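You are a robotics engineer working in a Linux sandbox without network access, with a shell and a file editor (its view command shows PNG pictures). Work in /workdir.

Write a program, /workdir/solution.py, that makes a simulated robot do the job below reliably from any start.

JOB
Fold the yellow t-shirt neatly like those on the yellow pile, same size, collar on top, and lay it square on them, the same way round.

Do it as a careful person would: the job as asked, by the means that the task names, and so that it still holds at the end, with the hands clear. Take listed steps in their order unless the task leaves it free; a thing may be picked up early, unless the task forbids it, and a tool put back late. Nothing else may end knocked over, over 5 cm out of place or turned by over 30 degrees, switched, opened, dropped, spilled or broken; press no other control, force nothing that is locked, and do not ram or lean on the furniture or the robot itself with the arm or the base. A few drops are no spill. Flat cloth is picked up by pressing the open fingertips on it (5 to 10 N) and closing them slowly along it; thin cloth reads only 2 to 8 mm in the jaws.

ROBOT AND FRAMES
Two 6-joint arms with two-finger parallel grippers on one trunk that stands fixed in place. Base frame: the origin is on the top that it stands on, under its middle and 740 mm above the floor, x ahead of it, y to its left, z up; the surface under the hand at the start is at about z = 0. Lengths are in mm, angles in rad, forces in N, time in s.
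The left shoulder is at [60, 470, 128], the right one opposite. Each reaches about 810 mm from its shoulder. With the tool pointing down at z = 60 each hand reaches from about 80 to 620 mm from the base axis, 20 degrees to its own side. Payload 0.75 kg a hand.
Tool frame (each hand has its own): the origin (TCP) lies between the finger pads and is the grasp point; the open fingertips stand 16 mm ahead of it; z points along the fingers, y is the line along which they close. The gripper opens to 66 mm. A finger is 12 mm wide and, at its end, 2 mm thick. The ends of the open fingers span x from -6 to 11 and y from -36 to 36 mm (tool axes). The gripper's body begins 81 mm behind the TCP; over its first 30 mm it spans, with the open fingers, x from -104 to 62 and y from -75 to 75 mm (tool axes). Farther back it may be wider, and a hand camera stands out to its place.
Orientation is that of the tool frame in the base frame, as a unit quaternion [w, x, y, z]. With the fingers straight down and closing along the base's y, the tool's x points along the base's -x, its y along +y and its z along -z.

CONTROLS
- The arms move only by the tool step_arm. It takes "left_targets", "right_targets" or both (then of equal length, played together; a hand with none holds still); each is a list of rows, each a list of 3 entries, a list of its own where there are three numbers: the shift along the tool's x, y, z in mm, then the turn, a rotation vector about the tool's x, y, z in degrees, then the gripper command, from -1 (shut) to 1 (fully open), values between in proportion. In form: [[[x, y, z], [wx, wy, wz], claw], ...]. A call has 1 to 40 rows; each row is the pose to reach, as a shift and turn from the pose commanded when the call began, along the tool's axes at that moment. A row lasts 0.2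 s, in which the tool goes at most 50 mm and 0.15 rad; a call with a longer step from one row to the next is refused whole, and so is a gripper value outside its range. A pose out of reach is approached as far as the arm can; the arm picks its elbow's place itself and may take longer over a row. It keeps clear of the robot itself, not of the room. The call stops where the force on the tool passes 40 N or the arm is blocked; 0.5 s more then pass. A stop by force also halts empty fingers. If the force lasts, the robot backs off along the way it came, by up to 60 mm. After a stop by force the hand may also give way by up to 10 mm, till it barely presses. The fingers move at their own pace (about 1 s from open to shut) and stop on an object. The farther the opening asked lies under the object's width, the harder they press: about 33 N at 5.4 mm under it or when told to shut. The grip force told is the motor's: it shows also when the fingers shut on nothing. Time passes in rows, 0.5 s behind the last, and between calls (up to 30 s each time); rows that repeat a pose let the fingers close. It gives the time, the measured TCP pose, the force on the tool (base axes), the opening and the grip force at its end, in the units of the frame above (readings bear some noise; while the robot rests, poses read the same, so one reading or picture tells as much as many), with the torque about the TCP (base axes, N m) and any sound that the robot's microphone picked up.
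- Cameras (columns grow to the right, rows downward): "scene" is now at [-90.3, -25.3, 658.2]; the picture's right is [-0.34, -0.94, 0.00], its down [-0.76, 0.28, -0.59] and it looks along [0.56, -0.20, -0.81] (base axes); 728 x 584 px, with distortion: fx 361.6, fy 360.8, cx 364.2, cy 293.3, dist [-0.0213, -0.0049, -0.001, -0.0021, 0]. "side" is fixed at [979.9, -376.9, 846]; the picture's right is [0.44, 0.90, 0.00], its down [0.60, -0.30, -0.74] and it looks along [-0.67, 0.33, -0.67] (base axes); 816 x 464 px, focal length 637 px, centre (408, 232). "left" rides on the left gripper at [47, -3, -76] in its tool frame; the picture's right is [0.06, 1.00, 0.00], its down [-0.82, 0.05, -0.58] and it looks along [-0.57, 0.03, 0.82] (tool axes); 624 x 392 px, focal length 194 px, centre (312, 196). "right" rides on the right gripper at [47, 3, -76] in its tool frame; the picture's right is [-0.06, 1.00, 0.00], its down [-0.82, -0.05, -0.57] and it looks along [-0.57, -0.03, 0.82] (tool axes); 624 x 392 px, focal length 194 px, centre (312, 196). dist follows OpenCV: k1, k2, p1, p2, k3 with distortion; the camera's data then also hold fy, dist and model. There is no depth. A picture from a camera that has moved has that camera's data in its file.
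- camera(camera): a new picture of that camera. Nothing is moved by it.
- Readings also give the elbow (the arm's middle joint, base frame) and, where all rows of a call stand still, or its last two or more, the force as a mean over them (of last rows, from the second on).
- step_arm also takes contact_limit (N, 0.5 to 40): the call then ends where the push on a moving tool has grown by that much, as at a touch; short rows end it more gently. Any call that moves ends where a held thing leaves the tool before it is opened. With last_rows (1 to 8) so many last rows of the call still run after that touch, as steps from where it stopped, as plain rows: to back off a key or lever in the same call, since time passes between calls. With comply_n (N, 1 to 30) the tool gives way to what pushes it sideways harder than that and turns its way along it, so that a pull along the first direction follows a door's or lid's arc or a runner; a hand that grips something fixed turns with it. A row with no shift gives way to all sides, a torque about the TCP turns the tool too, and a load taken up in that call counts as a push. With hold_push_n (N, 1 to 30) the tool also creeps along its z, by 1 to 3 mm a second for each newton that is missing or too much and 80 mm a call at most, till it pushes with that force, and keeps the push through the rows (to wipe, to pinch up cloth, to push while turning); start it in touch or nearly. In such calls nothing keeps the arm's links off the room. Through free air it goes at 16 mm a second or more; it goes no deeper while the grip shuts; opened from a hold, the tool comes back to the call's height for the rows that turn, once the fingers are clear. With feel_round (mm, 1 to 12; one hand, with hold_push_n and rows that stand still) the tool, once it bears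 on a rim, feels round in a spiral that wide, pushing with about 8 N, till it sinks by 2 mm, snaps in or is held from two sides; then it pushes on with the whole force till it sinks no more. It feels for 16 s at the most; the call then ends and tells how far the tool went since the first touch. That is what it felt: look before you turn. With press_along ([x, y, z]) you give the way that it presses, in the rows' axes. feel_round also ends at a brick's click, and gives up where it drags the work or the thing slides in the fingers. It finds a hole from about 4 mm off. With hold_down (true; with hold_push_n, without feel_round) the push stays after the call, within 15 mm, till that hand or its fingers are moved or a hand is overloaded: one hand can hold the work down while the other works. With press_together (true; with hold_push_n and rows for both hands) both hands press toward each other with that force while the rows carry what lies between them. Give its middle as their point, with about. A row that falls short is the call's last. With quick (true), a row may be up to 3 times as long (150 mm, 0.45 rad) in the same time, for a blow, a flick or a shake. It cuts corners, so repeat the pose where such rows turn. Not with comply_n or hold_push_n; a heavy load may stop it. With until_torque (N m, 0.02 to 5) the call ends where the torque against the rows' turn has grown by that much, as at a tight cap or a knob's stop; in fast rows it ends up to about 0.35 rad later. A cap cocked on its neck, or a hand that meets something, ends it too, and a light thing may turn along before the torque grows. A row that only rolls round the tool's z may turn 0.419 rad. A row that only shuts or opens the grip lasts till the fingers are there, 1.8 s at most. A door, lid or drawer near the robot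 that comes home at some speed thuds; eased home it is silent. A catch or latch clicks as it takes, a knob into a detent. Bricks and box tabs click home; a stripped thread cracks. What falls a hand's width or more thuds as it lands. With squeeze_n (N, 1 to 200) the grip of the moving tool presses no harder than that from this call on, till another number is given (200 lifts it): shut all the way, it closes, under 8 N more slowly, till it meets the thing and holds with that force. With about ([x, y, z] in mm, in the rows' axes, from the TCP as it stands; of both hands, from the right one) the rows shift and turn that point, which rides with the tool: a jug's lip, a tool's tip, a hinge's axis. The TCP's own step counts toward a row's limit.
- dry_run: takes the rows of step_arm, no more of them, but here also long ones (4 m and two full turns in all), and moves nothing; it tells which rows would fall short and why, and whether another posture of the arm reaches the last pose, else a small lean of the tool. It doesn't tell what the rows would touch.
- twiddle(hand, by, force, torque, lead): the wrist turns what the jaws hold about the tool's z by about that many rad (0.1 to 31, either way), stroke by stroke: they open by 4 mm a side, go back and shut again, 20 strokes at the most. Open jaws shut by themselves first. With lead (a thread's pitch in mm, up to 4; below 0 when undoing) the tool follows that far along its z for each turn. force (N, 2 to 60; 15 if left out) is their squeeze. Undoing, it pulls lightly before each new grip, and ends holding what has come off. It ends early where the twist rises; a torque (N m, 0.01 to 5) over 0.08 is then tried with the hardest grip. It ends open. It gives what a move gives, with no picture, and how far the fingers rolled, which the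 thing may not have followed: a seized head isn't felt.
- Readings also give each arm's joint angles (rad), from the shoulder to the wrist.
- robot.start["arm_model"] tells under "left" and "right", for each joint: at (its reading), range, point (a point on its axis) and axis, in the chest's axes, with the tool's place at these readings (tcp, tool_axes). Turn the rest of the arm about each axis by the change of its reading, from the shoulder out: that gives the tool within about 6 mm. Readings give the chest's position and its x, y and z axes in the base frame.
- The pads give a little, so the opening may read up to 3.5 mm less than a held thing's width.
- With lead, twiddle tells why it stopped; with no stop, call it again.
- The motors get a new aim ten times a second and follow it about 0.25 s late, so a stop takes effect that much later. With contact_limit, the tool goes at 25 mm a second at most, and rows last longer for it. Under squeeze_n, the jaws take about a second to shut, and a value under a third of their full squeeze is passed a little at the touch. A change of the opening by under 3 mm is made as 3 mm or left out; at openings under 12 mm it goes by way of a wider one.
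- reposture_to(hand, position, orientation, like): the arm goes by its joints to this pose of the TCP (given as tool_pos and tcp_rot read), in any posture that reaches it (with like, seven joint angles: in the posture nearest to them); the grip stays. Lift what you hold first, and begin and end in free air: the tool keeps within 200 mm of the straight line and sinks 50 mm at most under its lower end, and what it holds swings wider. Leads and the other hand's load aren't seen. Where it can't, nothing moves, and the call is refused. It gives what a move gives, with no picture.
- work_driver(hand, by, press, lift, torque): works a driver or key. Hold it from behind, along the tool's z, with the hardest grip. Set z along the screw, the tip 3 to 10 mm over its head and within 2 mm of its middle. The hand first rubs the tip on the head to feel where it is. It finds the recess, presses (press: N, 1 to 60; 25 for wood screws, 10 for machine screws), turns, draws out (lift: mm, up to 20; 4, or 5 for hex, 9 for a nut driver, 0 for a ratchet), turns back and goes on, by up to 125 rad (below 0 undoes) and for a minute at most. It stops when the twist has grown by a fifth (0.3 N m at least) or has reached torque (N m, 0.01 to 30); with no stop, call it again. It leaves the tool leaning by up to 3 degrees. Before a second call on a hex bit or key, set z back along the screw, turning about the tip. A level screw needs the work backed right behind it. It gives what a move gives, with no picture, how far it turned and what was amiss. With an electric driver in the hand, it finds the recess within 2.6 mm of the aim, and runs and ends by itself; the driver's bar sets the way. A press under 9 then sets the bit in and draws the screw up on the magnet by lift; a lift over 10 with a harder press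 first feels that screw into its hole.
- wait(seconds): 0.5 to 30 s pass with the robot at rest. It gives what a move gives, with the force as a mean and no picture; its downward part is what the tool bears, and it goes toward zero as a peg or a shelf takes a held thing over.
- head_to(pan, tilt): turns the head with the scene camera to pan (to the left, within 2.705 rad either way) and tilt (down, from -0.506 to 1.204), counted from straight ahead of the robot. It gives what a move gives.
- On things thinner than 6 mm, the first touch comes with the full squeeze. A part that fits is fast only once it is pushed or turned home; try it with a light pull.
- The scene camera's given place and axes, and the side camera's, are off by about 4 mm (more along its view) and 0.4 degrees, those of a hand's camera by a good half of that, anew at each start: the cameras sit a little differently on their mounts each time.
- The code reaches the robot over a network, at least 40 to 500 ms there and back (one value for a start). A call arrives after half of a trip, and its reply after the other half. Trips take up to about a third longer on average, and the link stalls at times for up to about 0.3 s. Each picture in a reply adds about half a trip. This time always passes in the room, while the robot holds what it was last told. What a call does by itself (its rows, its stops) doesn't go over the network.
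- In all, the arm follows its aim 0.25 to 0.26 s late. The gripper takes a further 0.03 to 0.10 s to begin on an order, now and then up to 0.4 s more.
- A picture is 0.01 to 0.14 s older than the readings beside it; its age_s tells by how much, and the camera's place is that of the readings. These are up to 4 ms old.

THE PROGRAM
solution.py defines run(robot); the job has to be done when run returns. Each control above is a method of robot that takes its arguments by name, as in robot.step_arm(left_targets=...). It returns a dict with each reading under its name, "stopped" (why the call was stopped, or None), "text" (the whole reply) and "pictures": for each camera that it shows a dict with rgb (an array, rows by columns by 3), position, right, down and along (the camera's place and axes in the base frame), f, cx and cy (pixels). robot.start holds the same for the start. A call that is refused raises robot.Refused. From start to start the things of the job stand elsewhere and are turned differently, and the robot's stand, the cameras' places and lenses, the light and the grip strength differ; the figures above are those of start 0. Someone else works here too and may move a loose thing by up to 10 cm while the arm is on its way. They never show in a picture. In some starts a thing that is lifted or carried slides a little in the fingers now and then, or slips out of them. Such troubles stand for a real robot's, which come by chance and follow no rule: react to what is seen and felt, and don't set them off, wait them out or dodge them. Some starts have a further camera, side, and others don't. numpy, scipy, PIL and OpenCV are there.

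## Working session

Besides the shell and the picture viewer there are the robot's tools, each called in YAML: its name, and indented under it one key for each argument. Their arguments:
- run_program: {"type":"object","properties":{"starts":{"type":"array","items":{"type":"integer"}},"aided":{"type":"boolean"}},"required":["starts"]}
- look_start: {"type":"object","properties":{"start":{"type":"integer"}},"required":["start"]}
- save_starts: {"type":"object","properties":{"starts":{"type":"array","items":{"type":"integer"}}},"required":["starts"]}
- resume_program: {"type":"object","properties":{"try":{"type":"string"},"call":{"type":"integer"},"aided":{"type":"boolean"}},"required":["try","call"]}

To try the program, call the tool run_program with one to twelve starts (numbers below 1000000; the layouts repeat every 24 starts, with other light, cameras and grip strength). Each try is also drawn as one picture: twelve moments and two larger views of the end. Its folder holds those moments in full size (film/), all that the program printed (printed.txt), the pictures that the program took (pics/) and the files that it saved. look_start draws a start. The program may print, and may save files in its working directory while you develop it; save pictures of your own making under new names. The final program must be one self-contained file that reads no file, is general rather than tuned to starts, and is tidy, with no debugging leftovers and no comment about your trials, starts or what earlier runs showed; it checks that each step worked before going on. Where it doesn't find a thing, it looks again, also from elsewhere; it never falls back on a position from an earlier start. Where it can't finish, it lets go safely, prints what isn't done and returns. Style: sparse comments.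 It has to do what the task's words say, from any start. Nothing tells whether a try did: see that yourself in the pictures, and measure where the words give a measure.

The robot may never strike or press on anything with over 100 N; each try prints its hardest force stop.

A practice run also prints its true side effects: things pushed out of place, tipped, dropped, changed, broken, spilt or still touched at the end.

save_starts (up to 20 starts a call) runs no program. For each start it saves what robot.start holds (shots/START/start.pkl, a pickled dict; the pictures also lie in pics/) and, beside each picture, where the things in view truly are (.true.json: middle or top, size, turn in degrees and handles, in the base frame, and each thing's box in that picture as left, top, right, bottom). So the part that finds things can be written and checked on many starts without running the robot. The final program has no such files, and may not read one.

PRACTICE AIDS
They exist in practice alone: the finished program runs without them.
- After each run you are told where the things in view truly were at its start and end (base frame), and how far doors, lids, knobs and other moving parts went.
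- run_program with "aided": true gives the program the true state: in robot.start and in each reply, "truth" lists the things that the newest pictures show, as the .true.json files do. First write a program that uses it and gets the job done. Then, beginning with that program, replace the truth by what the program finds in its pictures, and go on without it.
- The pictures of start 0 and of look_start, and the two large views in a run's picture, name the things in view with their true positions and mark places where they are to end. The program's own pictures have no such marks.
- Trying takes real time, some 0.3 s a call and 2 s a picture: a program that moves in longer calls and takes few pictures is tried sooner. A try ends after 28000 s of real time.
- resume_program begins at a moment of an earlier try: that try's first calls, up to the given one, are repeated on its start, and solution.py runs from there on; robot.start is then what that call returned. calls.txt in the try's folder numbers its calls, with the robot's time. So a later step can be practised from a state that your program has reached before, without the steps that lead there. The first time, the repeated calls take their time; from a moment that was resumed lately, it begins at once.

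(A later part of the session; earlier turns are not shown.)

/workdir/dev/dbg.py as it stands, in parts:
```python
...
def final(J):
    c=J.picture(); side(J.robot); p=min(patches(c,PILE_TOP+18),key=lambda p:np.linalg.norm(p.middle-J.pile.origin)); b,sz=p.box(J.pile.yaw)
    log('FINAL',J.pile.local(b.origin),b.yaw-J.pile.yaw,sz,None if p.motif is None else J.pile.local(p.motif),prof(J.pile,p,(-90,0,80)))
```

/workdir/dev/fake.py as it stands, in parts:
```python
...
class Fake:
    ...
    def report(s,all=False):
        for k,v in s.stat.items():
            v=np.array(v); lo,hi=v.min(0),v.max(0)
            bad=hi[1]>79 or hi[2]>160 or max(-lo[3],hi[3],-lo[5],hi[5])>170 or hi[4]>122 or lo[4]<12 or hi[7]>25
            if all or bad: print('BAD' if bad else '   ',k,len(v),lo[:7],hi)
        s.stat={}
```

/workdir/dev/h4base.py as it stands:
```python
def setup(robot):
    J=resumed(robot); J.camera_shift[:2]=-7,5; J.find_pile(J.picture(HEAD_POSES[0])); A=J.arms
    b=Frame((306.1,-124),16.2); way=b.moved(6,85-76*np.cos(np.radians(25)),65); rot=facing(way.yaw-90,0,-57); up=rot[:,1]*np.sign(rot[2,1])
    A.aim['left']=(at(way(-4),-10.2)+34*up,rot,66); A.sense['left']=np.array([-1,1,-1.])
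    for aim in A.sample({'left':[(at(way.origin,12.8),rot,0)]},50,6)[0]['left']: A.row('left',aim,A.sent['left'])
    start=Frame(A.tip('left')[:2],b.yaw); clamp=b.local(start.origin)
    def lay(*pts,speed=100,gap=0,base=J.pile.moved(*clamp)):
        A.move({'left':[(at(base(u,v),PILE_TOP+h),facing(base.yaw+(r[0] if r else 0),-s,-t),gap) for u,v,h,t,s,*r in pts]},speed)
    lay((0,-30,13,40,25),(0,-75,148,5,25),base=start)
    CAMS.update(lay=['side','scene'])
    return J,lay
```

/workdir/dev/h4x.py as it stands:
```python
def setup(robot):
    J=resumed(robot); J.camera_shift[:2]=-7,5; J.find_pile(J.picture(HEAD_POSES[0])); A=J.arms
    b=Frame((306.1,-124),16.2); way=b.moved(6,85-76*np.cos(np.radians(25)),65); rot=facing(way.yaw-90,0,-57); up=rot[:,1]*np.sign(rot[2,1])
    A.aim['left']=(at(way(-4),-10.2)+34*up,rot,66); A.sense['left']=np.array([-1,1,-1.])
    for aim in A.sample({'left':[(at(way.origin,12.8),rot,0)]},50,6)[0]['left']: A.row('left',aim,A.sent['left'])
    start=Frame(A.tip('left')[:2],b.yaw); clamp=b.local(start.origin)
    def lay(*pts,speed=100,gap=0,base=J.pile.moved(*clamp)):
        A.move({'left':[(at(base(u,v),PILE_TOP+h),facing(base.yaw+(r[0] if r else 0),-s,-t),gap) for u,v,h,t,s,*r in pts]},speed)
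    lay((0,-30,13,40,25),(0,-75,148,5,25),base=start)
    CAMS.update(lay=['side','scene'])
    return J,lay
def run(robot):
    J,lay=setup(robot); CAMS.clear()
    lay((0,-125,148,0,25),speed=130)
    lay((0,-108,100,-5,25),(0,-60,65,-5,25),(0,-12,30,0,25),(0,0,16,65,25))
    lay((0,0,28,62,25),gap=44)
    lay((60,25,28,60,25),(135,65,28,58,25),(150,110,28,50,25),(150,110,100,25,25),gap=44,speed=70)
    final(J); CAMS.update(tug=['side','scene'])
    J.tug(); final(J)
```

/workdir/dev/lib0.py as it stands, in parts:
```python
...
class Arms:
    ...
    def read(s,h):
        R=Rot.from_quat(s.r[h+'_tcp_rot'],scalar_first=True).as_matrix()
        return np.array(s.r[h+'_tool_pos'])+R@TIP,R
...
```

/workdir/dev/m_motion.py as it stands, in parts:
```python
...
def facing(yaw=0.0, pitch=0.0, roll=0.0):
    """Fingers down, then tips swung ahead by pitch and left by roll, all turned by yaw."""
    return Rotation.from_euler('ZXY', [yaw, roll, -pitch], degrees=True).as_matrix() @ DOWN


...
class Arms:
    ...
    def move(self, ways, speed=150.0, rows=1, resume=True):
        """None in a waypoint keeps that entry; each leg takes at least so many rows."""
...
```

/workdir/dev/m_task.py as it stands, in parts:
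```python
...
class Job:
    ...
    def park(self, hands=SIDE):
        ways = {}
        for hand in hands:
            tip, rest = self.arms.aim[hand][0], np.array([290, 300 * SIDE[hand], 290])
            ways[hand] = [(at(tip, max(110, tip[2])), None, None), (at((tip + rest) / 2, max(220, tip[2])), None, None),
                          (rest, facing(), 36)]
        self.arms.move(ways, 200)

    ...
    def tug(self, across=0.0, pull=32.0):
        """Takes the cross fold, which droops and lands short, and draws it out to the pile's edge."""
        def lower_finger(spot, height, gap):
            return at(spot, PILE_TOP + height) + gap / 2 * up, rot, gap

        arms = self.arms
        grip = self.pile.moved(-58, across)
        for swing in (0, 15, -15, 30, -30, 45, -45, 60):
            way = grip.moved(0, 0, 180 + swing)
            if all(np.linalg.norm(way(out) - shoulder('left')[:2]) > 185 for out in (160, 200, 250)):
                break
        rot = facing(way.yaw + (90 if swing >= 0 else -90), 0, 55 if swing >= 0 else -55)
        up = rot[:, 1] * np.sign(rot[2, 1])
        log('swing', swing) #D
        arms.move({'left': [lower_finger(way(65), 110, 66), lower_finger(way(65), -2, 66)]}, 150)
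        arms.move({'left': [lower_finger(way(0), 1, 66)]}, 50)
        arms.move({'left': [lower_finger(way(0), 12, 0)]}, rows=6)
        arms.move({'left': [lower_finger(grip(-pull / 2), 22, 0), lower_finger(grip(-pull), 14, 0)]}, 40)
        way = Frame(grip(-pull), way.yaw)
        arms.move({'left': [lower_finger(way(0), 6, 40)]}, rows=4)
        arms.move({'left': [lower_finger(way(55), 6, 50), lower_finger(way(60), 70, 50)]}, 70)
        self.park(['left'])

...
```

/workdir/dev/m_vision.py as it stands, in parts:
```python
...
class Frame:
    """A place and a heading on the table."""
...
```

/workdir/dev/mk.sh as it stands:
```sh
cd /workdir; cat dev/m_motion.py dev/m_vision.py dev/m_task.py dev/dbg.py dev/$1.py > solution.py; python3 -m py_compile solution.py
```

View /workdir/tmp/a.png

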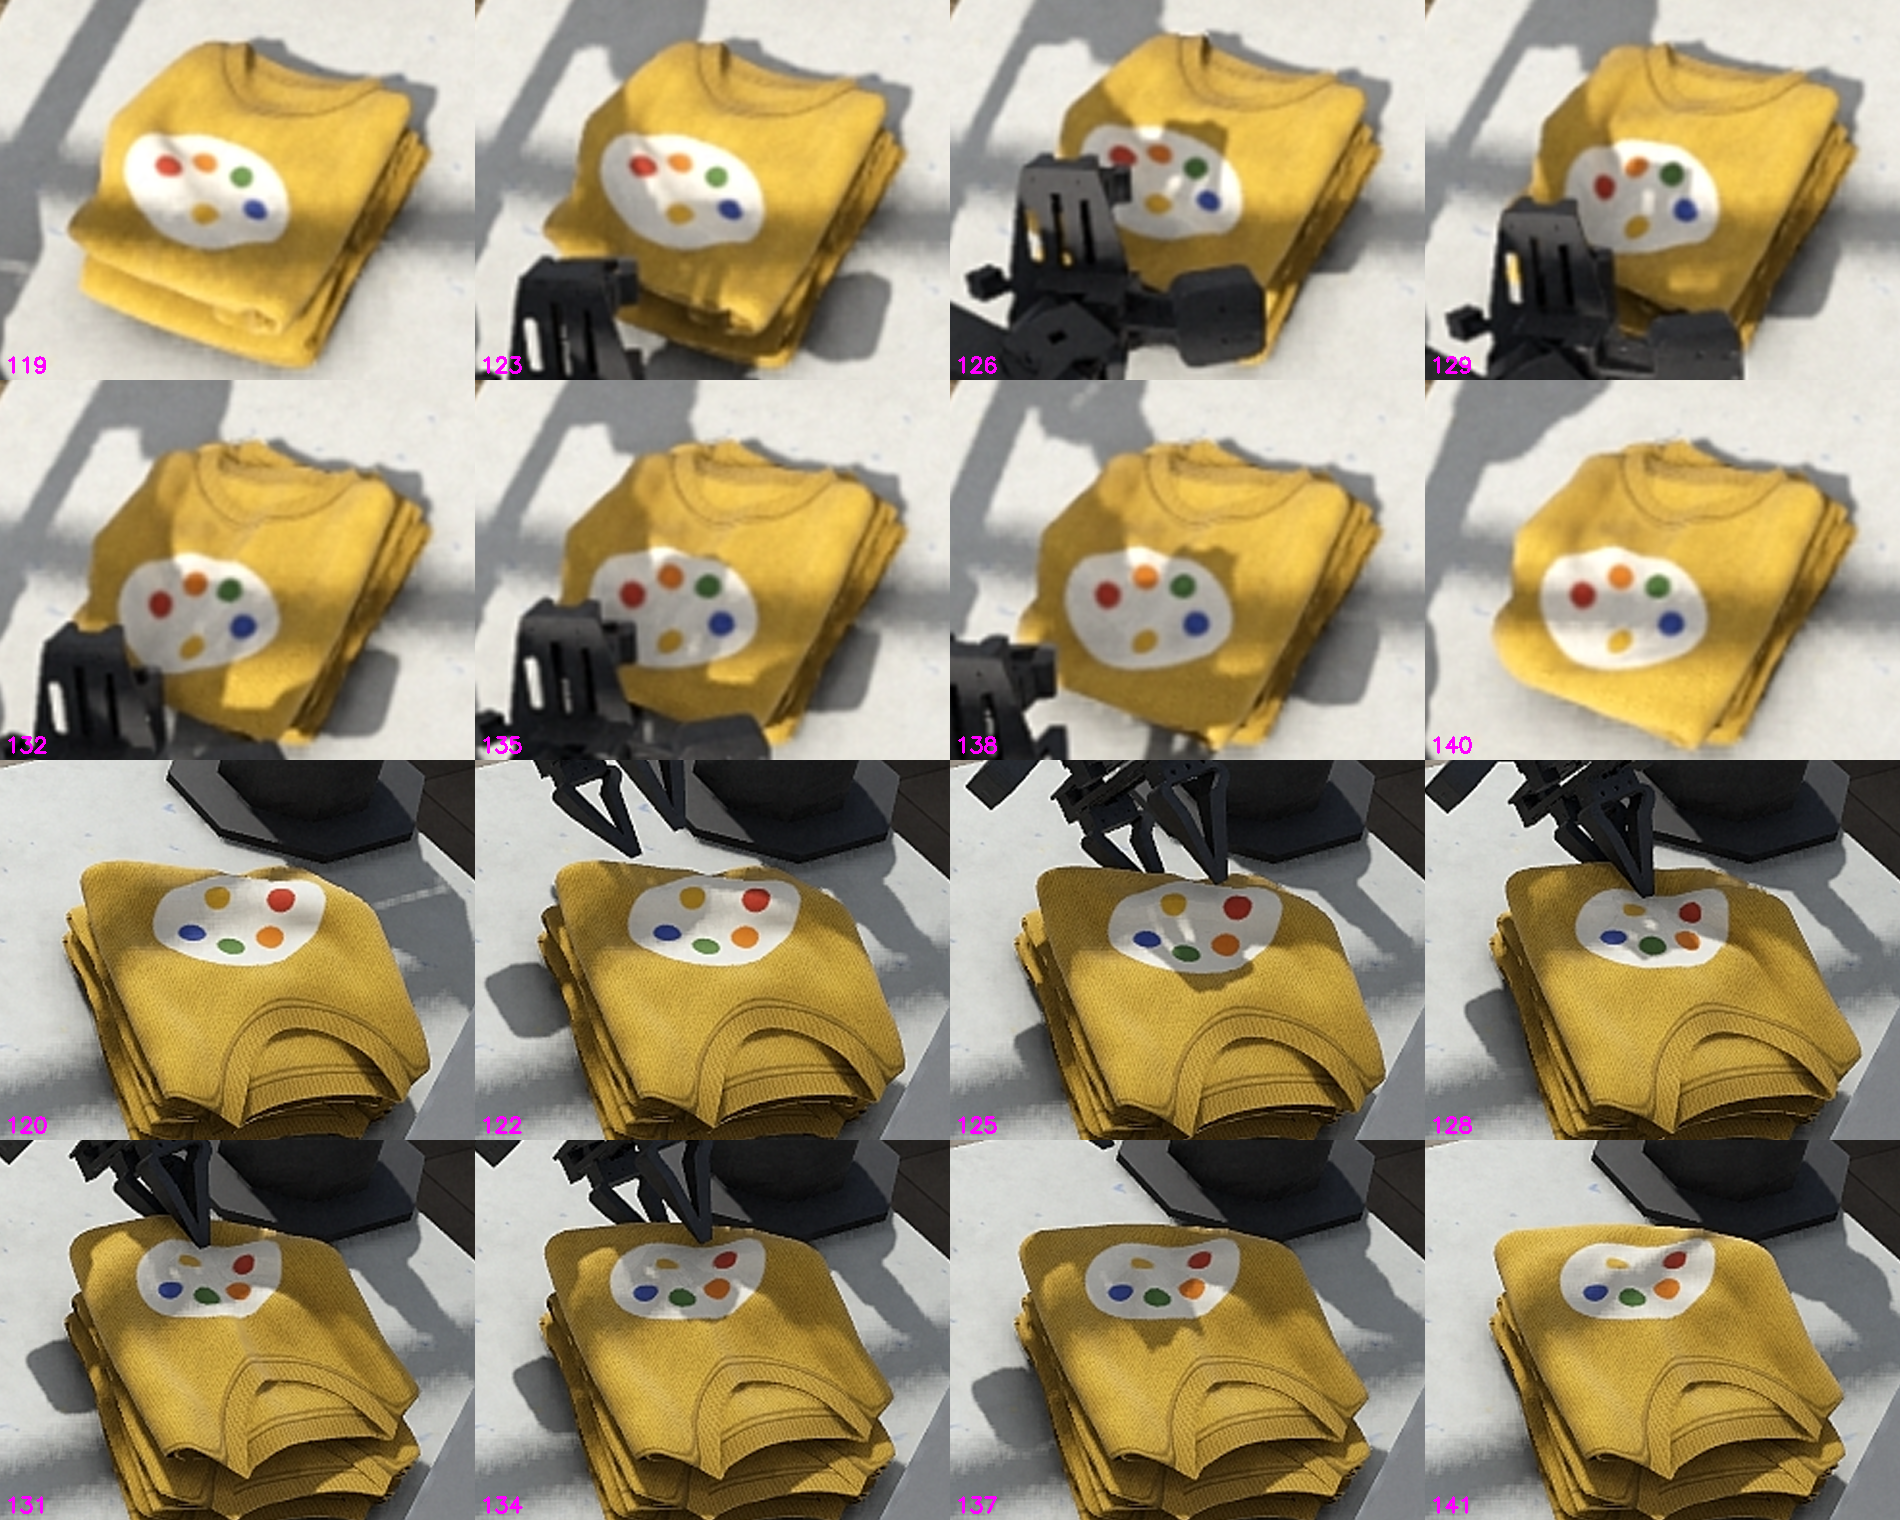

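```bash
cd /workdir/dev; cat > h4.py <<'E'
def run(robot):
    J,lay=setup(robot); CAMS.clear()
    lay((0,-125,148,0,25),speed=130)
    lay((0,-108,100,-5,25),(0,-60,65,-5,25),(0,-12,30,0,25),(0,0,16,65,25))
    lay((0,0,30,65,25),gap=44); CAMS.update(lay=['side','scene'])
    for p in (-45,8,30,65,30),(-85,14,30,65,38),(-125,22,30,65,45),(-160,50,30,65,50): lay(p,gap=44,speed=70)
    CAMS.clear(); lay((-160,80,40,55,50),(-150,80,110,45,50),gap=44); J.park(['left'])
    final(J)
    J.tug(58,25); final(J)
E
sed -i 's/lower_finger(way(65), -2, 66)/lower_finger(way(65), 0, 66)/; s/lower_finger(way(0), 1, 66)/lower_finger(way(0), 4, 66)/' m_task.py
cat > k2.py <<'E'
exec(open('fake.py').read())
log=prof=final=lambda *a:0; CAMS={}
def resumed(R):
    J=Job(R); J.park(); J.pile=Frame((280,264),-8); J.find_pile=lambda c:1
    J.arms.move({'left':[(np.array([307,-107,13.]),facing(-9,0,-57),0)]}); R.report(); return J
exec(open('h4base.py').read()+open('h4.py').read())
R=Fake(4); run(R); R.report(1)
E
python3 k2.py; cat h4base.py h4.py > h4x.py; bash mk.sh h4x
```

```text
    ('lay', 'left') 66 [-61.   6.  38. -71.  37. -71. 258.] [ -1.  63. 130. -10. 110.  57. 573.  16.   0.]
    ('park', 'left') 30 [-105.  -11.   77.  -34.   92.  -49.  263.] [ -5.  12. 129.  50. 120.  30. 475.   8.   0.]
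    ('tug', 'left') 47 [-105.  -10.   81.    5.   69.  -60.  206.] [-42.  11. 140.  57. 102. -33. 461.   5.   0.]
```

```bash
cd /workdir; ls dev; wc -l dev/m_*.py
```

```text
all.sh
dbg.py
e2.py
e3.py
e4.py
e5.py
e6.py
e7.py
f1.py
f2.py
f3.py
f4.py
fake.py
g1.py
h1.py
h2.py
h3.py
h4.py
h4base.py
h4x.py
h5.py
h5base.py
h6base.py
k.py
k2.py
k3.py
lg.sh
lib0.py
m_motion.py
m_task.py
m_vision.py
mk.sh
old_task_ctx3.py
old_task_planB.py
old_task_sidesfirst.py
seq.sh
sh.py
tips.py
tv.py
two.sh
vis.py
xp.py
zm.py
  169 dev/m_motion.py
  288 dev/m_task.py
  142 dev/m_vision.py
  599 total
```

```bash
cd /workdir/dev; cat m_motion.py
```

```text
import re

import cv2
import numpy as np
from scipy import ndimage, optimize
from scipy.spatial.transform import Rotation

SIDE = {'left': 1, 'right': -1}
DOWN = np.diag([-1.0, 1.0, -1.0])
TIP = 16.0
UPPER_ARM, FOREARM, HAND = 305.94, 300.0, 216.0
REACH, WRIST_BEND = 570.0, 121.0


class Trouble(Exception):
    """A step did not work."""


def unit(degrees):
    return np.array([np.cos(np.radians(degrees)), np.sin(np.radians(degrees))])


def heading(vector):
    return float(np.degrees(np.arctan2(vector[1], vector[0])))


def at(xy, z):
    return np.array([xy[0], xy[1], z], float)


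def turn(axis, degrees):
    return Rotation.from_rotvec(np.asarray(axis) / np.linalg.norm(axis) * degrees, degrees=True).as_matrix()


def facing(yaw=0.0, pitch=0.0, roll=0.0):
    """Fingers down, then tips swung ahead by pitch and left by roll, all turned by yaw."""
    return Rotation.from_euler('ZXY', [yaw, roll, -pitch], degrees=True).as_matrix() @ DOWN


def shoulder(hand):
    return np.array([60.0, 470.0 * SIDE[hand], 128.0])


def wrist(hand, tip, rot):
    return tip - HAND * rot[:, 2] - shoulder(hand)


def arm_angles(arm):
    """Waist, shoulder and elbow angles for a wrist at this offset from the shoulder."""
    elbow = np.arccos(np.clip((arm @ arm - UPPER_ARM ** 2 - FOREARM ** 2) / (2 * UPPER_ARM * FOREARM), -1, 1))
    inner = np.arctan2(FOREARM * np.sin(elbow), UPPER_ARM + FOREARM * np.cos(elbow))
    return np.array([np.arctan2(arm[1], arm[0]), np.arctan2(np.hypot(*arm[:2]), arm[2]) - inner, elbow])


def forearm(angles):
    upper = Rotation.from_euler('ZY', angles[:2]).as_matrix()
    lower = Rotation.from_euler('ZY', [angles[0], angles[1] + angles[2]]).as_matrix()
    return UPPER_ARM * upper[:, 2] + FOREARM * lower[:, 2], lower


def leaned(hand, tip, rot):
    """The orientation nearest to rot in which arm and wrist reach tip."""
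    for _ in range(60):
        arm = wrist(hand, tip, rot)
        along = forearm(arm_angles(arm))[1][:, 2]
        over = np.linalg.norm(arm) - REACH
        if over > 0:
            rot = turn(np.cross(rot[:, 2], arm), min(1.2, 0.3 * over + 0.03)) @ rot
        elif along @ rot[:, 2] < np.cos(np.radians(WRIST_BEND)):
            rot = turn(np.cross(rot[:, 2], along), 0.5) @ rot
        else:
            break
    return rot


class Arms:
    """Moves the fingertips through base-frame waypoints (tip, orientation, opening)."""

    def __init__(self, robot):
        self.robot = robot
        self.reply = robot.start
        self.aim, self.sent, self.sense = {}, {}, {}
        for hand in SIDE:
            self.adopt(hand, self.opening(hand))

    def adopt(self, hand, opening):
        self.sent[hand] = self.pose(hand)
        self.aim[hand] = (*self.pose(hand), opening)
        self.sense[hand] = np.zeros(3)

    def pose(self, hand):
        rot = Rotation.from_quat(np.roll(self.reply[hand + '_tcp_rot'], -1)).as_matrix()
        return np.array(self.reply[hand + '_tool_pos']) + TIP * rot[:, 2], rot

    def tip(self, hand):
        return self.pose(hand)[0]

    def push(self, hand):
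        return self.reply[hand + '_contact_force'][2]

    def opening(self, hand):
        return self.reply[hand + '_opening']

    def lead(self, hand, tip, rot):
        """The pose to command so that the soft joints, which trail their motion, come to this one."""
        arm = wrist(hand, tip, rot)
        angles = arm_angles(arm)
        change = angles - arm_angles(wrist(hand, *self.aim[hand][:2]))
        sense = self.sense[hand] = np.clip(self.sense[hand] + np.clip(change / 0.012, -1, 1), -1, 1)
        load = (np.hypot(*arm[:2]) / 550) ** 2
        ahead = sense * [0.2, 0.45 + 0.7 * load, 0.45] - [0, 0.15 + 0.7 * load, 0]
        (old, old_rot), (new, new_rot) = forearm(angles), forearm(angles + np.radians(ahead))
        led = new_rot @ old_rot.T @ rot
        return tip + new - old + HAND * (led - rot)[:, 2], led

    def sample(self, ways, speed, rows):
        path, legs = {hand: [] for hand in ways}, []
        here = {hand: self.aim[hand] for hand in ways}
        for leg, points in enumerate(zip(*ways.values())):
            there = {hand: [old if new is None else new for old, new in zip(here[hand], point)]
                     for hand, point in zip(ways, points)}
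            spin = {hand: Rotation.from_matrix(here[hand][1].T @ there[hand][1]).as_rotvec() for hand in ways}
            count = max(rows, *(int(np.ceil(max(np.linalg.norm(there[hand][0] - here[hand][0]) / (0.2 * speed),
                                                np.linalg.norm(spin[hand]) / 0.125))) for hand in ways))
            for hand in ways:
                (tip0, rot0, gap0), (tip1, _, gap1) = here[hand], there[hand]
                for part in np.arange(1, count + 1) / count:
                    tip = tip0 + part * (tip1 - tip0)
                    rot = rot0 @ Rotation.from_rotvec(part * spin[hand]).as_matrix()
                    path[hand].append((tip, leaned(hand, tip, rot), gap0 + part * (gap1 - gap0)))
            here = there
            legs += [leg] * count
        return path, legs

    def move(self, ways, speed=150.0, rows=1, resume=True):
        """None in a waypoint keeps that entry; each leg takes at least so many rows."""
        path, legs = self.sample(ways, speed, rows)
        for first in range(0, len(legs), 40):
            why = self.play({hand: [self.row(hand, aim, start) for aim in path[hand][first:first + 40]]
                             for hand, start in list(self.sent.items()) if hand in ways})
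            if not why:
                continue
            for hand in ways:
                self.adopt(hand, self.aim[hand][2])
            # Joint friction reads as force, so a stop in free air gets one slower try.
            row = re.search(r'row (\d+).*force', why)
            if not (resume and row and all(self.tip(hand)[2] > 45 for hand in ways)):
                raise Trouble(f'a move ended early ({why})')
            leg = legs[min(first + int(row[1]), len(legs)) - 1]
            return self.move({hand: way[leg:] for hand, way in ways.items()}, speed / 3, rows, False)

    def row(self, hand, aim, start):
        tip0, rot0 = start
        tip, rot = self.sent[hand] = self.lead(hand, *aim[:2])
        self.aim[hand] = aim
        return [(rot0.T @ (tip - tip0 - TIP * (rot - rot0)[:, 2])).tolist(),
                Rotation.from_matrix(rot0.T @ rot).as_rotvec(degrees=True).tolist(),
                float(np.clip(aim[2] / 33 - 1, -1, 1))]

    def play(self, targets):
        """Runs the rows and tells why they ended early, if they did."""
        steps = np.concatenate([np.diff([[[0] * 3] * 2] + [row[:2] for row in rows], axis=0)
                                for rows in targets.values()])
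        options = {'quick': True} if (np.linalg.norm(steps, axis=2) > [49.5, 8.5]).any() else {}
        try:
            self.reply = self.robot.step_arm(**{hand + '_targets': rows for hand, rows in targets.items()}, **options)
        except self.robot.Refused as refusal:
            return str(refusal)
        return self.reply['stopped'] or next((key for key in self.reply if 'out of reach' in key), None)
```

```bash
cd /workdir/dev; cat m_task.py; cat h4base.py h4.py
```

```text
HEAD_POSES = [(0.15, 1.0), (0.5, 0.95), (-0.2, 0.95), (0.15, 0.8)]
PILE_TOP = 42.0
PRINT_TO_MIDDLE = 42.0
CROSS_FOLD = 210.0
WIDTH = 180.0
BENCH_YAW = 70.0
PINCH_GAP = 54.0
CLAMP_DEPTH = 76.0

# Paths of a side fold: how far the fold line is taken outward, its height, and the hands' tilt.
FIRST_SIDE = [(-75, 135, 5), (-140, 168, 10), (-100, 135, 15), (-55, 100, 20), (-15, 55, 20), (35, 12, 20)]
SECOND_SIDE = [(-90, 140, 5), (-185, 164, 15), (-170, 136, 25), (-130, 100, 30), (-77, 56, 32), (-22, 18, 32)]


class Job:
    def __init__(self, robot):
        self.robot = robot
        self.arms = Arms(robot)
        self.head = self.view = self.pile = self.pile_edge = None
        self.camera_shift = np.zeros(3)

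    def picture(self, head=None):
        if head not in (None, self.head):
            self.robot.head_to(pan=head[0], tilt=head[1])
            self.head = head
        camera = self.robot.camera(camera='scene')['pictures']['scene']
        return {**camera, 'position': camera['position'] + self.camera_shift}

    def find_pile(self, camera):
        piles = [patch for patch in patches(camera, PILE_TOP) if 26000 < patch.area < 56000]
        if self.pile:
            piles = [patch for patch in piles if np.linalg.norm(patch.middle - self.pile.origin) < 140]
        if not piles:
            return False
        box, size = piles[0].box(0, 60)
        if size[0] < size[1]:
            box, size = piles[0].box(box.yaw - np.copysign(90, box.yaw), 5)
        self.pile = box if piles[0].motif is None else Frame(piles[0].motif, box.yaw + 1).moved(PRINT_TO_MIDDLE)
        self.pile_edge = piles[0].points[:, 1].min()
        log('pile', self.pile, box, size, self.pile_edge) #D
        return True

    def look(self, height):
        """Finds the pile anew and gives the shirt, seen at this height."""
        for head in HEAD_POSES:
            self.view = self.picture(head)
            if self.find_pile(self.view):
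                for patch in patches(self.view, height):
                    if np.linalg.norm(patch.middle - self.pile.origin) > 130 and patch.motif is not None:
                        return patch
        raise Trouble('the shirt or the pile was not found')

    def park(self, hands=SIDE):
        ways = {}
        for hand in hands:
            tip, rest = self.arms.aim[hand][0], np.array([290, 300 * SIDE[hand], 290])
            ways[hand] = [(at(tip, max(110, tip[2])), None, None), (at((tip + rest) / 2, max(220, tip[2])), None, None),
                          (rest, facing(), 36)]
        self.arms.move(ways, 200)

    def hover(self, grips, gap, height=22):
        """Brings the hands just over their spots and makes sure that the cloth is still there."""
        self.arms.move({hand: [(at(spot, height + 65), rot, gap), (at(spot, height), rot, gap)]
                        for hand, (spot, rot) in grips.items()}, 180)
        camera = self.picture()
        if cloth_moved(self.view, camera, np.mean([spot for spot, _ in grips.values()], axis=0)):
            raise Trouble('the cloth was moved')
        return camera

    def press(self, grips, force, level=-6.0):
        arms = self.arms
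        rest = {hand: arms.push(hand) for hand in grips}
        depth = dict.fromkeys(grips, level)
        todo = list(grips)
        while todo:
            arms.move({hand: [(at(grips[hand][0], depth[hand]), None, None)] for hand in todo}, 50)
            lack = {hand: force + rest[hand] - arms.push(hand) for hand in grips}
            todo = [hand for hand in grips if lack[hand] > 2 and depth[hand] > level - 16]
            for hand in todo:
                depth[hand] -= float(np.clip(1.3 * lack[hand], 3, 10))

    def pinch(self, grips, force, thickness):
        arms = self.arms
        self.hover(grips, PINCH_GAP)
        self.press(grips, force)
        arms.move({hand: [(None, None, 0)] for hand in grips}, rows=2)
        arms.move({hand: [(at(spot, 40), None, 0)] for hand, (spot, _) in grips.items()}, 120)
        if min(map(arms.opening, grips)) < thickness:
            arms.move({hand: [(at(spot, -4), None, 0), (None, None, PINCH_GAP + 8)]
                       for hand, (spot, _) in grips.items()}, rows=6)
            raise Trouble('the fingers missed some of the cloth')

    def carry(self, grips, stations, speed=120.0, gap=0):
        """Takes the hands through (frame, height, tilt) stations; grips places them in each."""
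        ways = {}
        for frame, height, tilt in stations:
            for hand, (spot, rot) in grips(frame, tilt).items():
                ways.setdefault(hand, []).append((at(spot, height), rot, gap))
        self.arms.move(ways, speed)
        if min(map(self.arms.opening, ways)) < 1:
            raise Trouble('the cloth slipped from the fingers')

    def calibrate(self, shirt):
        """Shows both fingertips over the shirt and shifts the camera so that it agrees with the arms."""
        swing = turn(at(shirt.axes[1], 0), -8)
        camera = self.hover({hand: (shirt(135, 60 * side), swing @ facing(shirt.yaw - 90 * side, 31))
                             for hand, side in SIDE.items()}, 0, 25)
        seen = [find_fingertip(camera, *self.arms.pose(hand)) for hand in SIDE]
        log('seen', [None if p is None else self.arms.tip(h)[:2] - p for h, p in zip(SIDE, seen)]) #D
        if any(spot is None for spot in seen):
            return np.zeros(2)
        shift = np.mean([self.arms.tip(hand)[:2] for hand in SIDE], axis=0) - np.mean(seen, axis=0)
        self.camera_shift[:2] += shift
        self.view['position'][:2] += shift
        return shift

    def fold_hem(self):
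        """Lifts the shirt by its cross fold, turns it and lays it down with the hem half underneath."""
        def grips(frame, tilt=0.0):
            swing = turn(at(frame.axes[1], 0), -tilt)
            return {hand: (frame(0, 122 * side), swing @ facing(frame.yaw - 90 * side, 10))
                    for hand, side in SIDE.items()}

        patch = self.look(3)
        shirt, match = fit_shirt(patch, [Frame(patch.middle, yaw).moved(-230) for yaw in (-30, 0, 30)])
        log('shirt', shirt, match) #D
        if match < 0.6:
            raise Trouble('the shirt does not lie spread out')
        line = Frame(shirt(CROSS_FOLD) + self.calibrate(shirt), shirt.yaw)
        bench = Frame((295, np.clip(self.pile_edge - 285, -200, -70)), BENCH_YAW)
        top = bench.moved(245)
        self.pinch(grips(line), 11, 1.2)
        self.carry(grips, [(Frame((line.origin + top.origin) / 2, line.yaw), 235, 10)])
        self.carry(grips, [(line.toward(top, 0.7), 240, 15), (top, 225, 20)], 150)
        self.carry(grips, [(bench.moved(215), 180, 20), (bench.moved(160), 150, 20), (bench.moved(90), 85, 20)])
        self.carry(grips, [(bench.moved(25), 12, 20)])
        self.carry(grips, [(bench.moved(25), 12, 20)], gap=30)
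        self.carry(grips, [(bench, 32, 20), (bench.moved(15), 80, 10)], gap=30)
        self.park()
        _, low, high = self.measure()
        if high[0] - low[0] > 265:
            raise Trouble('the hem did not go under')

    def measure(self):
        """The frame at the middle of the cross fold, and the cloth's extent in it."""
        patch = self.look(10)
        fold = fit_folded(patch, BENCH_YAW)
        log('fold', fold, fold.local(patch.motif), prof(fold, patch, (15, 80, 170))) #D
        return fold, *np.percentile(fold.local(patch.points), [0.5, 99.5], axis=0)

    def fold_side(self, side, points):
        """Lifts one side by its fold line and lays it down with the flap and sleeve underneath."""
        def grips(frame, tilt=0.0):
            return {'left': (frame(164), facing(frame.yaw, -18, -side * tilt)),
                    'right': (frame(28), facing(frame.yaw, 22, -side * tilt))}

        def path(*points):
            return [(line.moved(0, side * out), height, tilt) for out, height, tilt in points]

        fold, _, high = self.measure()
        line = fold.moved(0, WIDTH / 2 - 4 if side > 0 else np.clip(high[1] - WIDTH - 5, -100, -86))
        self.pinch(grips(line), 13, 4.0)
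        self.carry(grips, path(*points[:2]))
        for point in points[2:]:
            self.carry(grips, path(point), 100)
        end, low, tilt = points[-1]
        self.carry(grips, path((end, low + 2, tilt)), gap=28)
        self.carry(grips, path((end + 30, low + 22, 20), (end + 30, 80, 10)), gap=28)
        self.park()
        _, low, high = self.measure()
        if max(side * low[1], side * high[1]) > WIDTH / 2 + 28:
            raise Trouble('a side did not go under')

    def bundle(self, yaw):
        patch = self.look(15)
        box, size = patch.box(heading(patch.middle - patch.motif), 40)
        log('bundle', box, size, box.local(patch.motif), prof(box, patch, (-90, 0, 80))) #D
        return box, size

    def slide(self):
        """Slides and turns the folded shirt to where the left hand has room at its left edge."""
        bundle, _ = self.bundle(BENCH_YAW)
        goal = Frame((315, np.clip(self.pile_edge - 270, -190, 10)), 15)
        grips = {'right': (bundle.origin, facing(bundle.yaw))}
        self.hover(grips, 62, 35)
        self.press(grips, 8, -3.0)
        self.arms.move({'right': [(at(goal.origin, self.arms.aim['right'][0][2]), facing(goal.yaw), None)]}, rows=14)
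        self.park(['right'])
        bundle, _ = self.bundle(goal.yaw)
        if np.linalg.norm(bundle.origin - goal.origin) > 35 or abs(bundle.yaw - goal.yaw) > 15:
            raise Trouble('the shirt did not slide along')

    def scoop(self, way, far_edge):
        """Slips one finger under the shirt and shuts; way stands at the clamp and heads out through the edge."""
        def lower_finger(out, height):
            return at(way(out), height) + 34 * up, rot, 66

        arms = self.arms
        rot = facing(way.yaw - 90, 0, -57)
        up = rot[:, 1] * np.sign(rot[2, 1])
        hold = {'right': (far_edge(0, 30), facing(far_edge.yaw + 90, 25))}
        arms.move({'left': [lower_finger(CLAMP_DEPTH + 25, 110), lower_finger(CLAMP_DEPTH + 22, 10)]}, 180)
        self.hover(hold, 62, 35)
        self.press(hold, 4, 2.0)
        for level in (-12, -19, -26):
            arms.move({'left': [lower_finger(CLAMP_DEPTH + 22, level)]}, 40)
            table = (arms.tip('left') - 34 * up)[2]
            if table > level + 11.5:
                break
        log('table', table) #D
        arms.move({'left': [lower_finger(CLAMP_DEPTH + 12, table - 8)]}, 25)
        arms.move({'left': [lower_finger(CLAMP_DEPTH, table - 10), lower_finger(-4, table - 10)]}, 40)
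        arms.move({'left': [(at(way.origin, table + 13), rot, 0)]}, 50, rows=6)
        self.park(['right'])
        if arms.opening('left') < 4.5:
            arms.move({'left': [lower_finger(0, table - 2), lower_finger(CLAMP_DEPTH + 25, table - 2)]}, 60, rows=6)
            raise Trouble('the fingers missed the folded shirt')

    def stack(self):
        bundle, size = self.bundle(15)
        skew = np.clip(self.pile.yaw + 10, 25, 36)
        self.scoop(bundle.moved(6, size[1] / 2 - CLAMP_DEPTH * np.cos(np.radians(skew)), 90 - skew),
                   bundle.moved(0, -size[1] / 2))
        self.lay(bundle, size[1], skew)

    def lay(self, bundle, width, skew):
        """Hangs the shirt from its left side and lays it across the pile, right edge first."""
        def grips(frame, tilt):
            return {'left': (frame.origin, facing(frame.yaw, -skew, -tilt))}

        def path(*points):
            return [(self.pile.moved(clamp[0] + along, clamp[1] + across), PILE_TOP + height, tilt)
                    for along, across, height, tilt in points]

        start = Frame(self.arms.tip('left')[:2], bundle.yaw)
        clamp = bundle.local(start.origin)
        log('clamp', clamp) #D
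        drop = clamp[1] + width / 2
        self.carry(grips, [(start.moved(0, -30), 55, 40), (start.moved(0, -75), 190, 5)], 100)
        self.carry(grips, path((0, -drop - 10, 148, 0)), 130)
        self.carry(grips, path((0, -0.9 * drop, 0.95 * drop, -5), (0, -0.48 * drop, 0.62 * drop, -5)), 100)
        self.carry(grips, path((0, -10, 30, 0)), 100)
        self.carry(grips, path((0, 0, 16, 65)), 100)
        self.carry(grips, path((0, 0, 28, 62)), gap=44)
        self.carry(grips, path((60, 25, 28, 60), (135, 65, 28, 58), (150, 110, 28, 50), (150, 110, 100, 25)), 70, 44)
        self.park(['left'])

    def tug(self, across=0.0, pull=32.0):
        """Takes the cross fold, which droops and lands short, and draws it out to the pile's edge."""
        def lower_finger(spot, height, gap):
            return at(spot, PILE_TOP + height) + gap / 2 * up, rot, gap

        arms = self.arms
        grip = self.pile.moved(-58, across)
        for swing in (0, 15, -15, 30, -30, 45, -45, 60):
            way = grip.moved(0, 0, 180 + swing)
            if all(np.linalg.norm(way(out) - shoulder('left')[:2]) > 185 for out in (160, 200, 250)):
                break
        rot = facing(way.yaw + (90 if swing >= 0 else -90), 0, 55 if swing >= 0 else -55)
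        up = rot[:, 1] * np.sign(rot[2, 1])
        log('swing', swing) #D
        arms.move({'left': [lower_finger(way(65), 110, 66), lower_finger(way(65), 0, 66)]}, 150)
        arms.move({'left': [lower_finger(way(0), 4, 66)]}, 50)
        arms.move({'left': [lower_finger(way(0), 12, 0)]}, rows=6)
        arms.move({'left': [lower_finger(grip(-pull / 2), 22, 0), lower_finger(grip(-pull), 14, 0)]}, 40)
        way = Frame(grip(-pull), way.yaw)
        arms.move({'left': [lower_finger(way(0), 6, 40)]}, rows=4)
        arms.move({'left': [lower_finger(way(55), 6, 50), lower_finger(way(60), 70, 50)]}, 70)
        self.park(['left'])

    def let_go(self):
        arms = self.arms
        held = [hand for hand in SIDE if arms.aim[hand][2] == 0 and arms.opening(hand) > 1]
        if held:
            arms.move({hand: [(at(arms.aim[hand][0], min(arms.aim[hand][0][2], PILE_TOP + 25)), None, 0), (None, None, 50)]
                       for hand in held}, 80, rows=6)
        self.park()

    def attempt(self, step, *details):
        for last in (False, False, True):
            try:
                return step(*details)
            except Trouble:
                self.let_go()
                if last:
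                    raise
def setup(robot):
    J=resumed(robot); J.camera_shift[:2]=-7,5; J.find_pile(J.picture(HEAD_POSES[0])); A=J.arms
    b=Frame((306.1,-124),16.2); way=b.moved(6,85-76*np.cos(np.radians(25)),65); rot=facing(way.yaw-90,0,-57); up=rot[:,1]*np.sign(rot[2,1])
    A.aim['left']=(at(way(-4),-10.2)+34*up,rot,66); A.sense['left']=np.array([-1,1,-1.])
    for aim in A.sample({'left':[(at(way.origin,12.8),rot,0)]},50,6)[0]['left']: A.row('left',aim,A.sent['left'])
    start=Frame(A.tip('left')[:2],b.yaw); clamp=b.local(start.origin)
    def lay(*pts,speed=100,gap=0,base=J.pile.moved(*clamp)):
        A.move({'left':[(at(base(u,v),PILE_TOP+h),facing(base.yaw+(r[0] if r else 0),-s,-t),gap) for u,v,h,t,s,*r in pts]},speed)
    lay((0,-30,13,40,25),(0,-75,148,5,25),base=start)
    CAMS.update(lay=['side','scene'])
    return J,lay
def run(robot):
    J,lay=setup(robot); CAMS.clear()
    lay((0,-125,148,0,25),speed=130)
    lay((0,-108,100,-5,25),(0,-60,65,-5,25),(0,-12,30,0,25),(0,0,16,65,25))
    lay((0,0,30,65,25),gap=44); CAMS.update(lay=['side','scene'])
    for p in (-45,8,30,65,30),(-85,14,30,65,38),(-125,22,30,65,45),(-160,50,30,65,50): lay(p,gap=44,speed=70)
    CAMS.clear(); lay((-160,80,40,55,50),(-150,80,110,45,50),gap=44); J.park(['left'])
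    final(J)
    J.tug(58,25); final(J)
```

resume_program:
  try: "020_start4"
  call: 86
  aided: true

```text
start 4: the program crashed; ended at 149 s after 19 calls; force stops 0; side effects: tee is still touched; picture: runs/028_start4/film.png
truly, at the start (base frame, mm): yellow t-shirt middle [409.0, -70.0, 2.0], its own corners (two of the hem, then the upper outer ends) [[181.0, 100.0, 2.0], [175.0, -232.0, 2.0], [519.0, -324.0, 3.0], [528.0, 180.0, 3.0]], the middle of its top edge [612.0, -74.0, 2.0], 100% lying open; folded yellow t-shirt middle [283.0, 255.0, 31.0], turned -99.0 degrees; folded yellow t-shirt middle [291.0, 241.0, 10.0], turned -102.0 degrees; wooden chest middle [324.0, -455.0, 39.0], turned -90.0 degrees; wooden foot middle [239.0, -510.0, 17.0], turned -90.0 degrees
truly, at the end (base frame, mm): yellow t-shirt middle [213.0, 290.0, 52.0], its own corners (two of the hem, then the upper outer ends) [[273.0, 305.0, 43.0], [317.0, 283.0, 43.0], [232.0, 330.0, 55.0], [182.0, 273.0, 50.0]], the middle of its top edge [324.0, 320.0, 43.0], 29% lying open; folded yellow t-shirt middle [283.0, 255.0, 31.0], turned -99.0 degrees; folded yellow t-shirt middle [291.0, 241.0, 10.0], turned -102.0 degrees; wooden chest middle [324.0, -455.0, 39.0], turned -90.0 degrees; wooden foot middle [239.0, -510.0, 17.0], turned -90.0 degrees; wooden pelvis middle [325.0, -560.0, 27.0], turned -90.0 degrees; wooden foot middle [239.0, -570.0, 17.0], turned -90.0 degrees
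Traceback (most recent call last):
  File "solution.py", line 670, in run
    CAMS.clear(); lay((-160,80,40,55,50),(-150,80,110,45,50),gap=44); J.park(['left'])
                  ~~~^^^^^^^^^^^^^^^^^^^^^^^^^^^^^^^^^^^^^^^^^^^^^^^
  File "solution.py", line 660, in lay
    A.move({'left':[(at(base(u,v),PILE_TOP+h),facing(base.yaw+(r[0] if r else 0),-s,-t),gap) for u,v,h,t,s,*r in pts]},speed)
    ~~~~~~^^^^^^^^^^^^^^^^^^^^^^^^^^^^^^^^^^^^^^^^^^^^^^^^^^^^^^^^^^^^^^^^^^^^^^^^^^^^^^^^^^^^^^^^^^^^^^^^^^^^^^^^^^^^^^^^^^^
  File "solution.py", line 148, in move
    raise Trouble(f'a move ended early ({why})')
<run_path>.Trouble: a move ended early (left hand out of reach, approached as far as the arm can)
```

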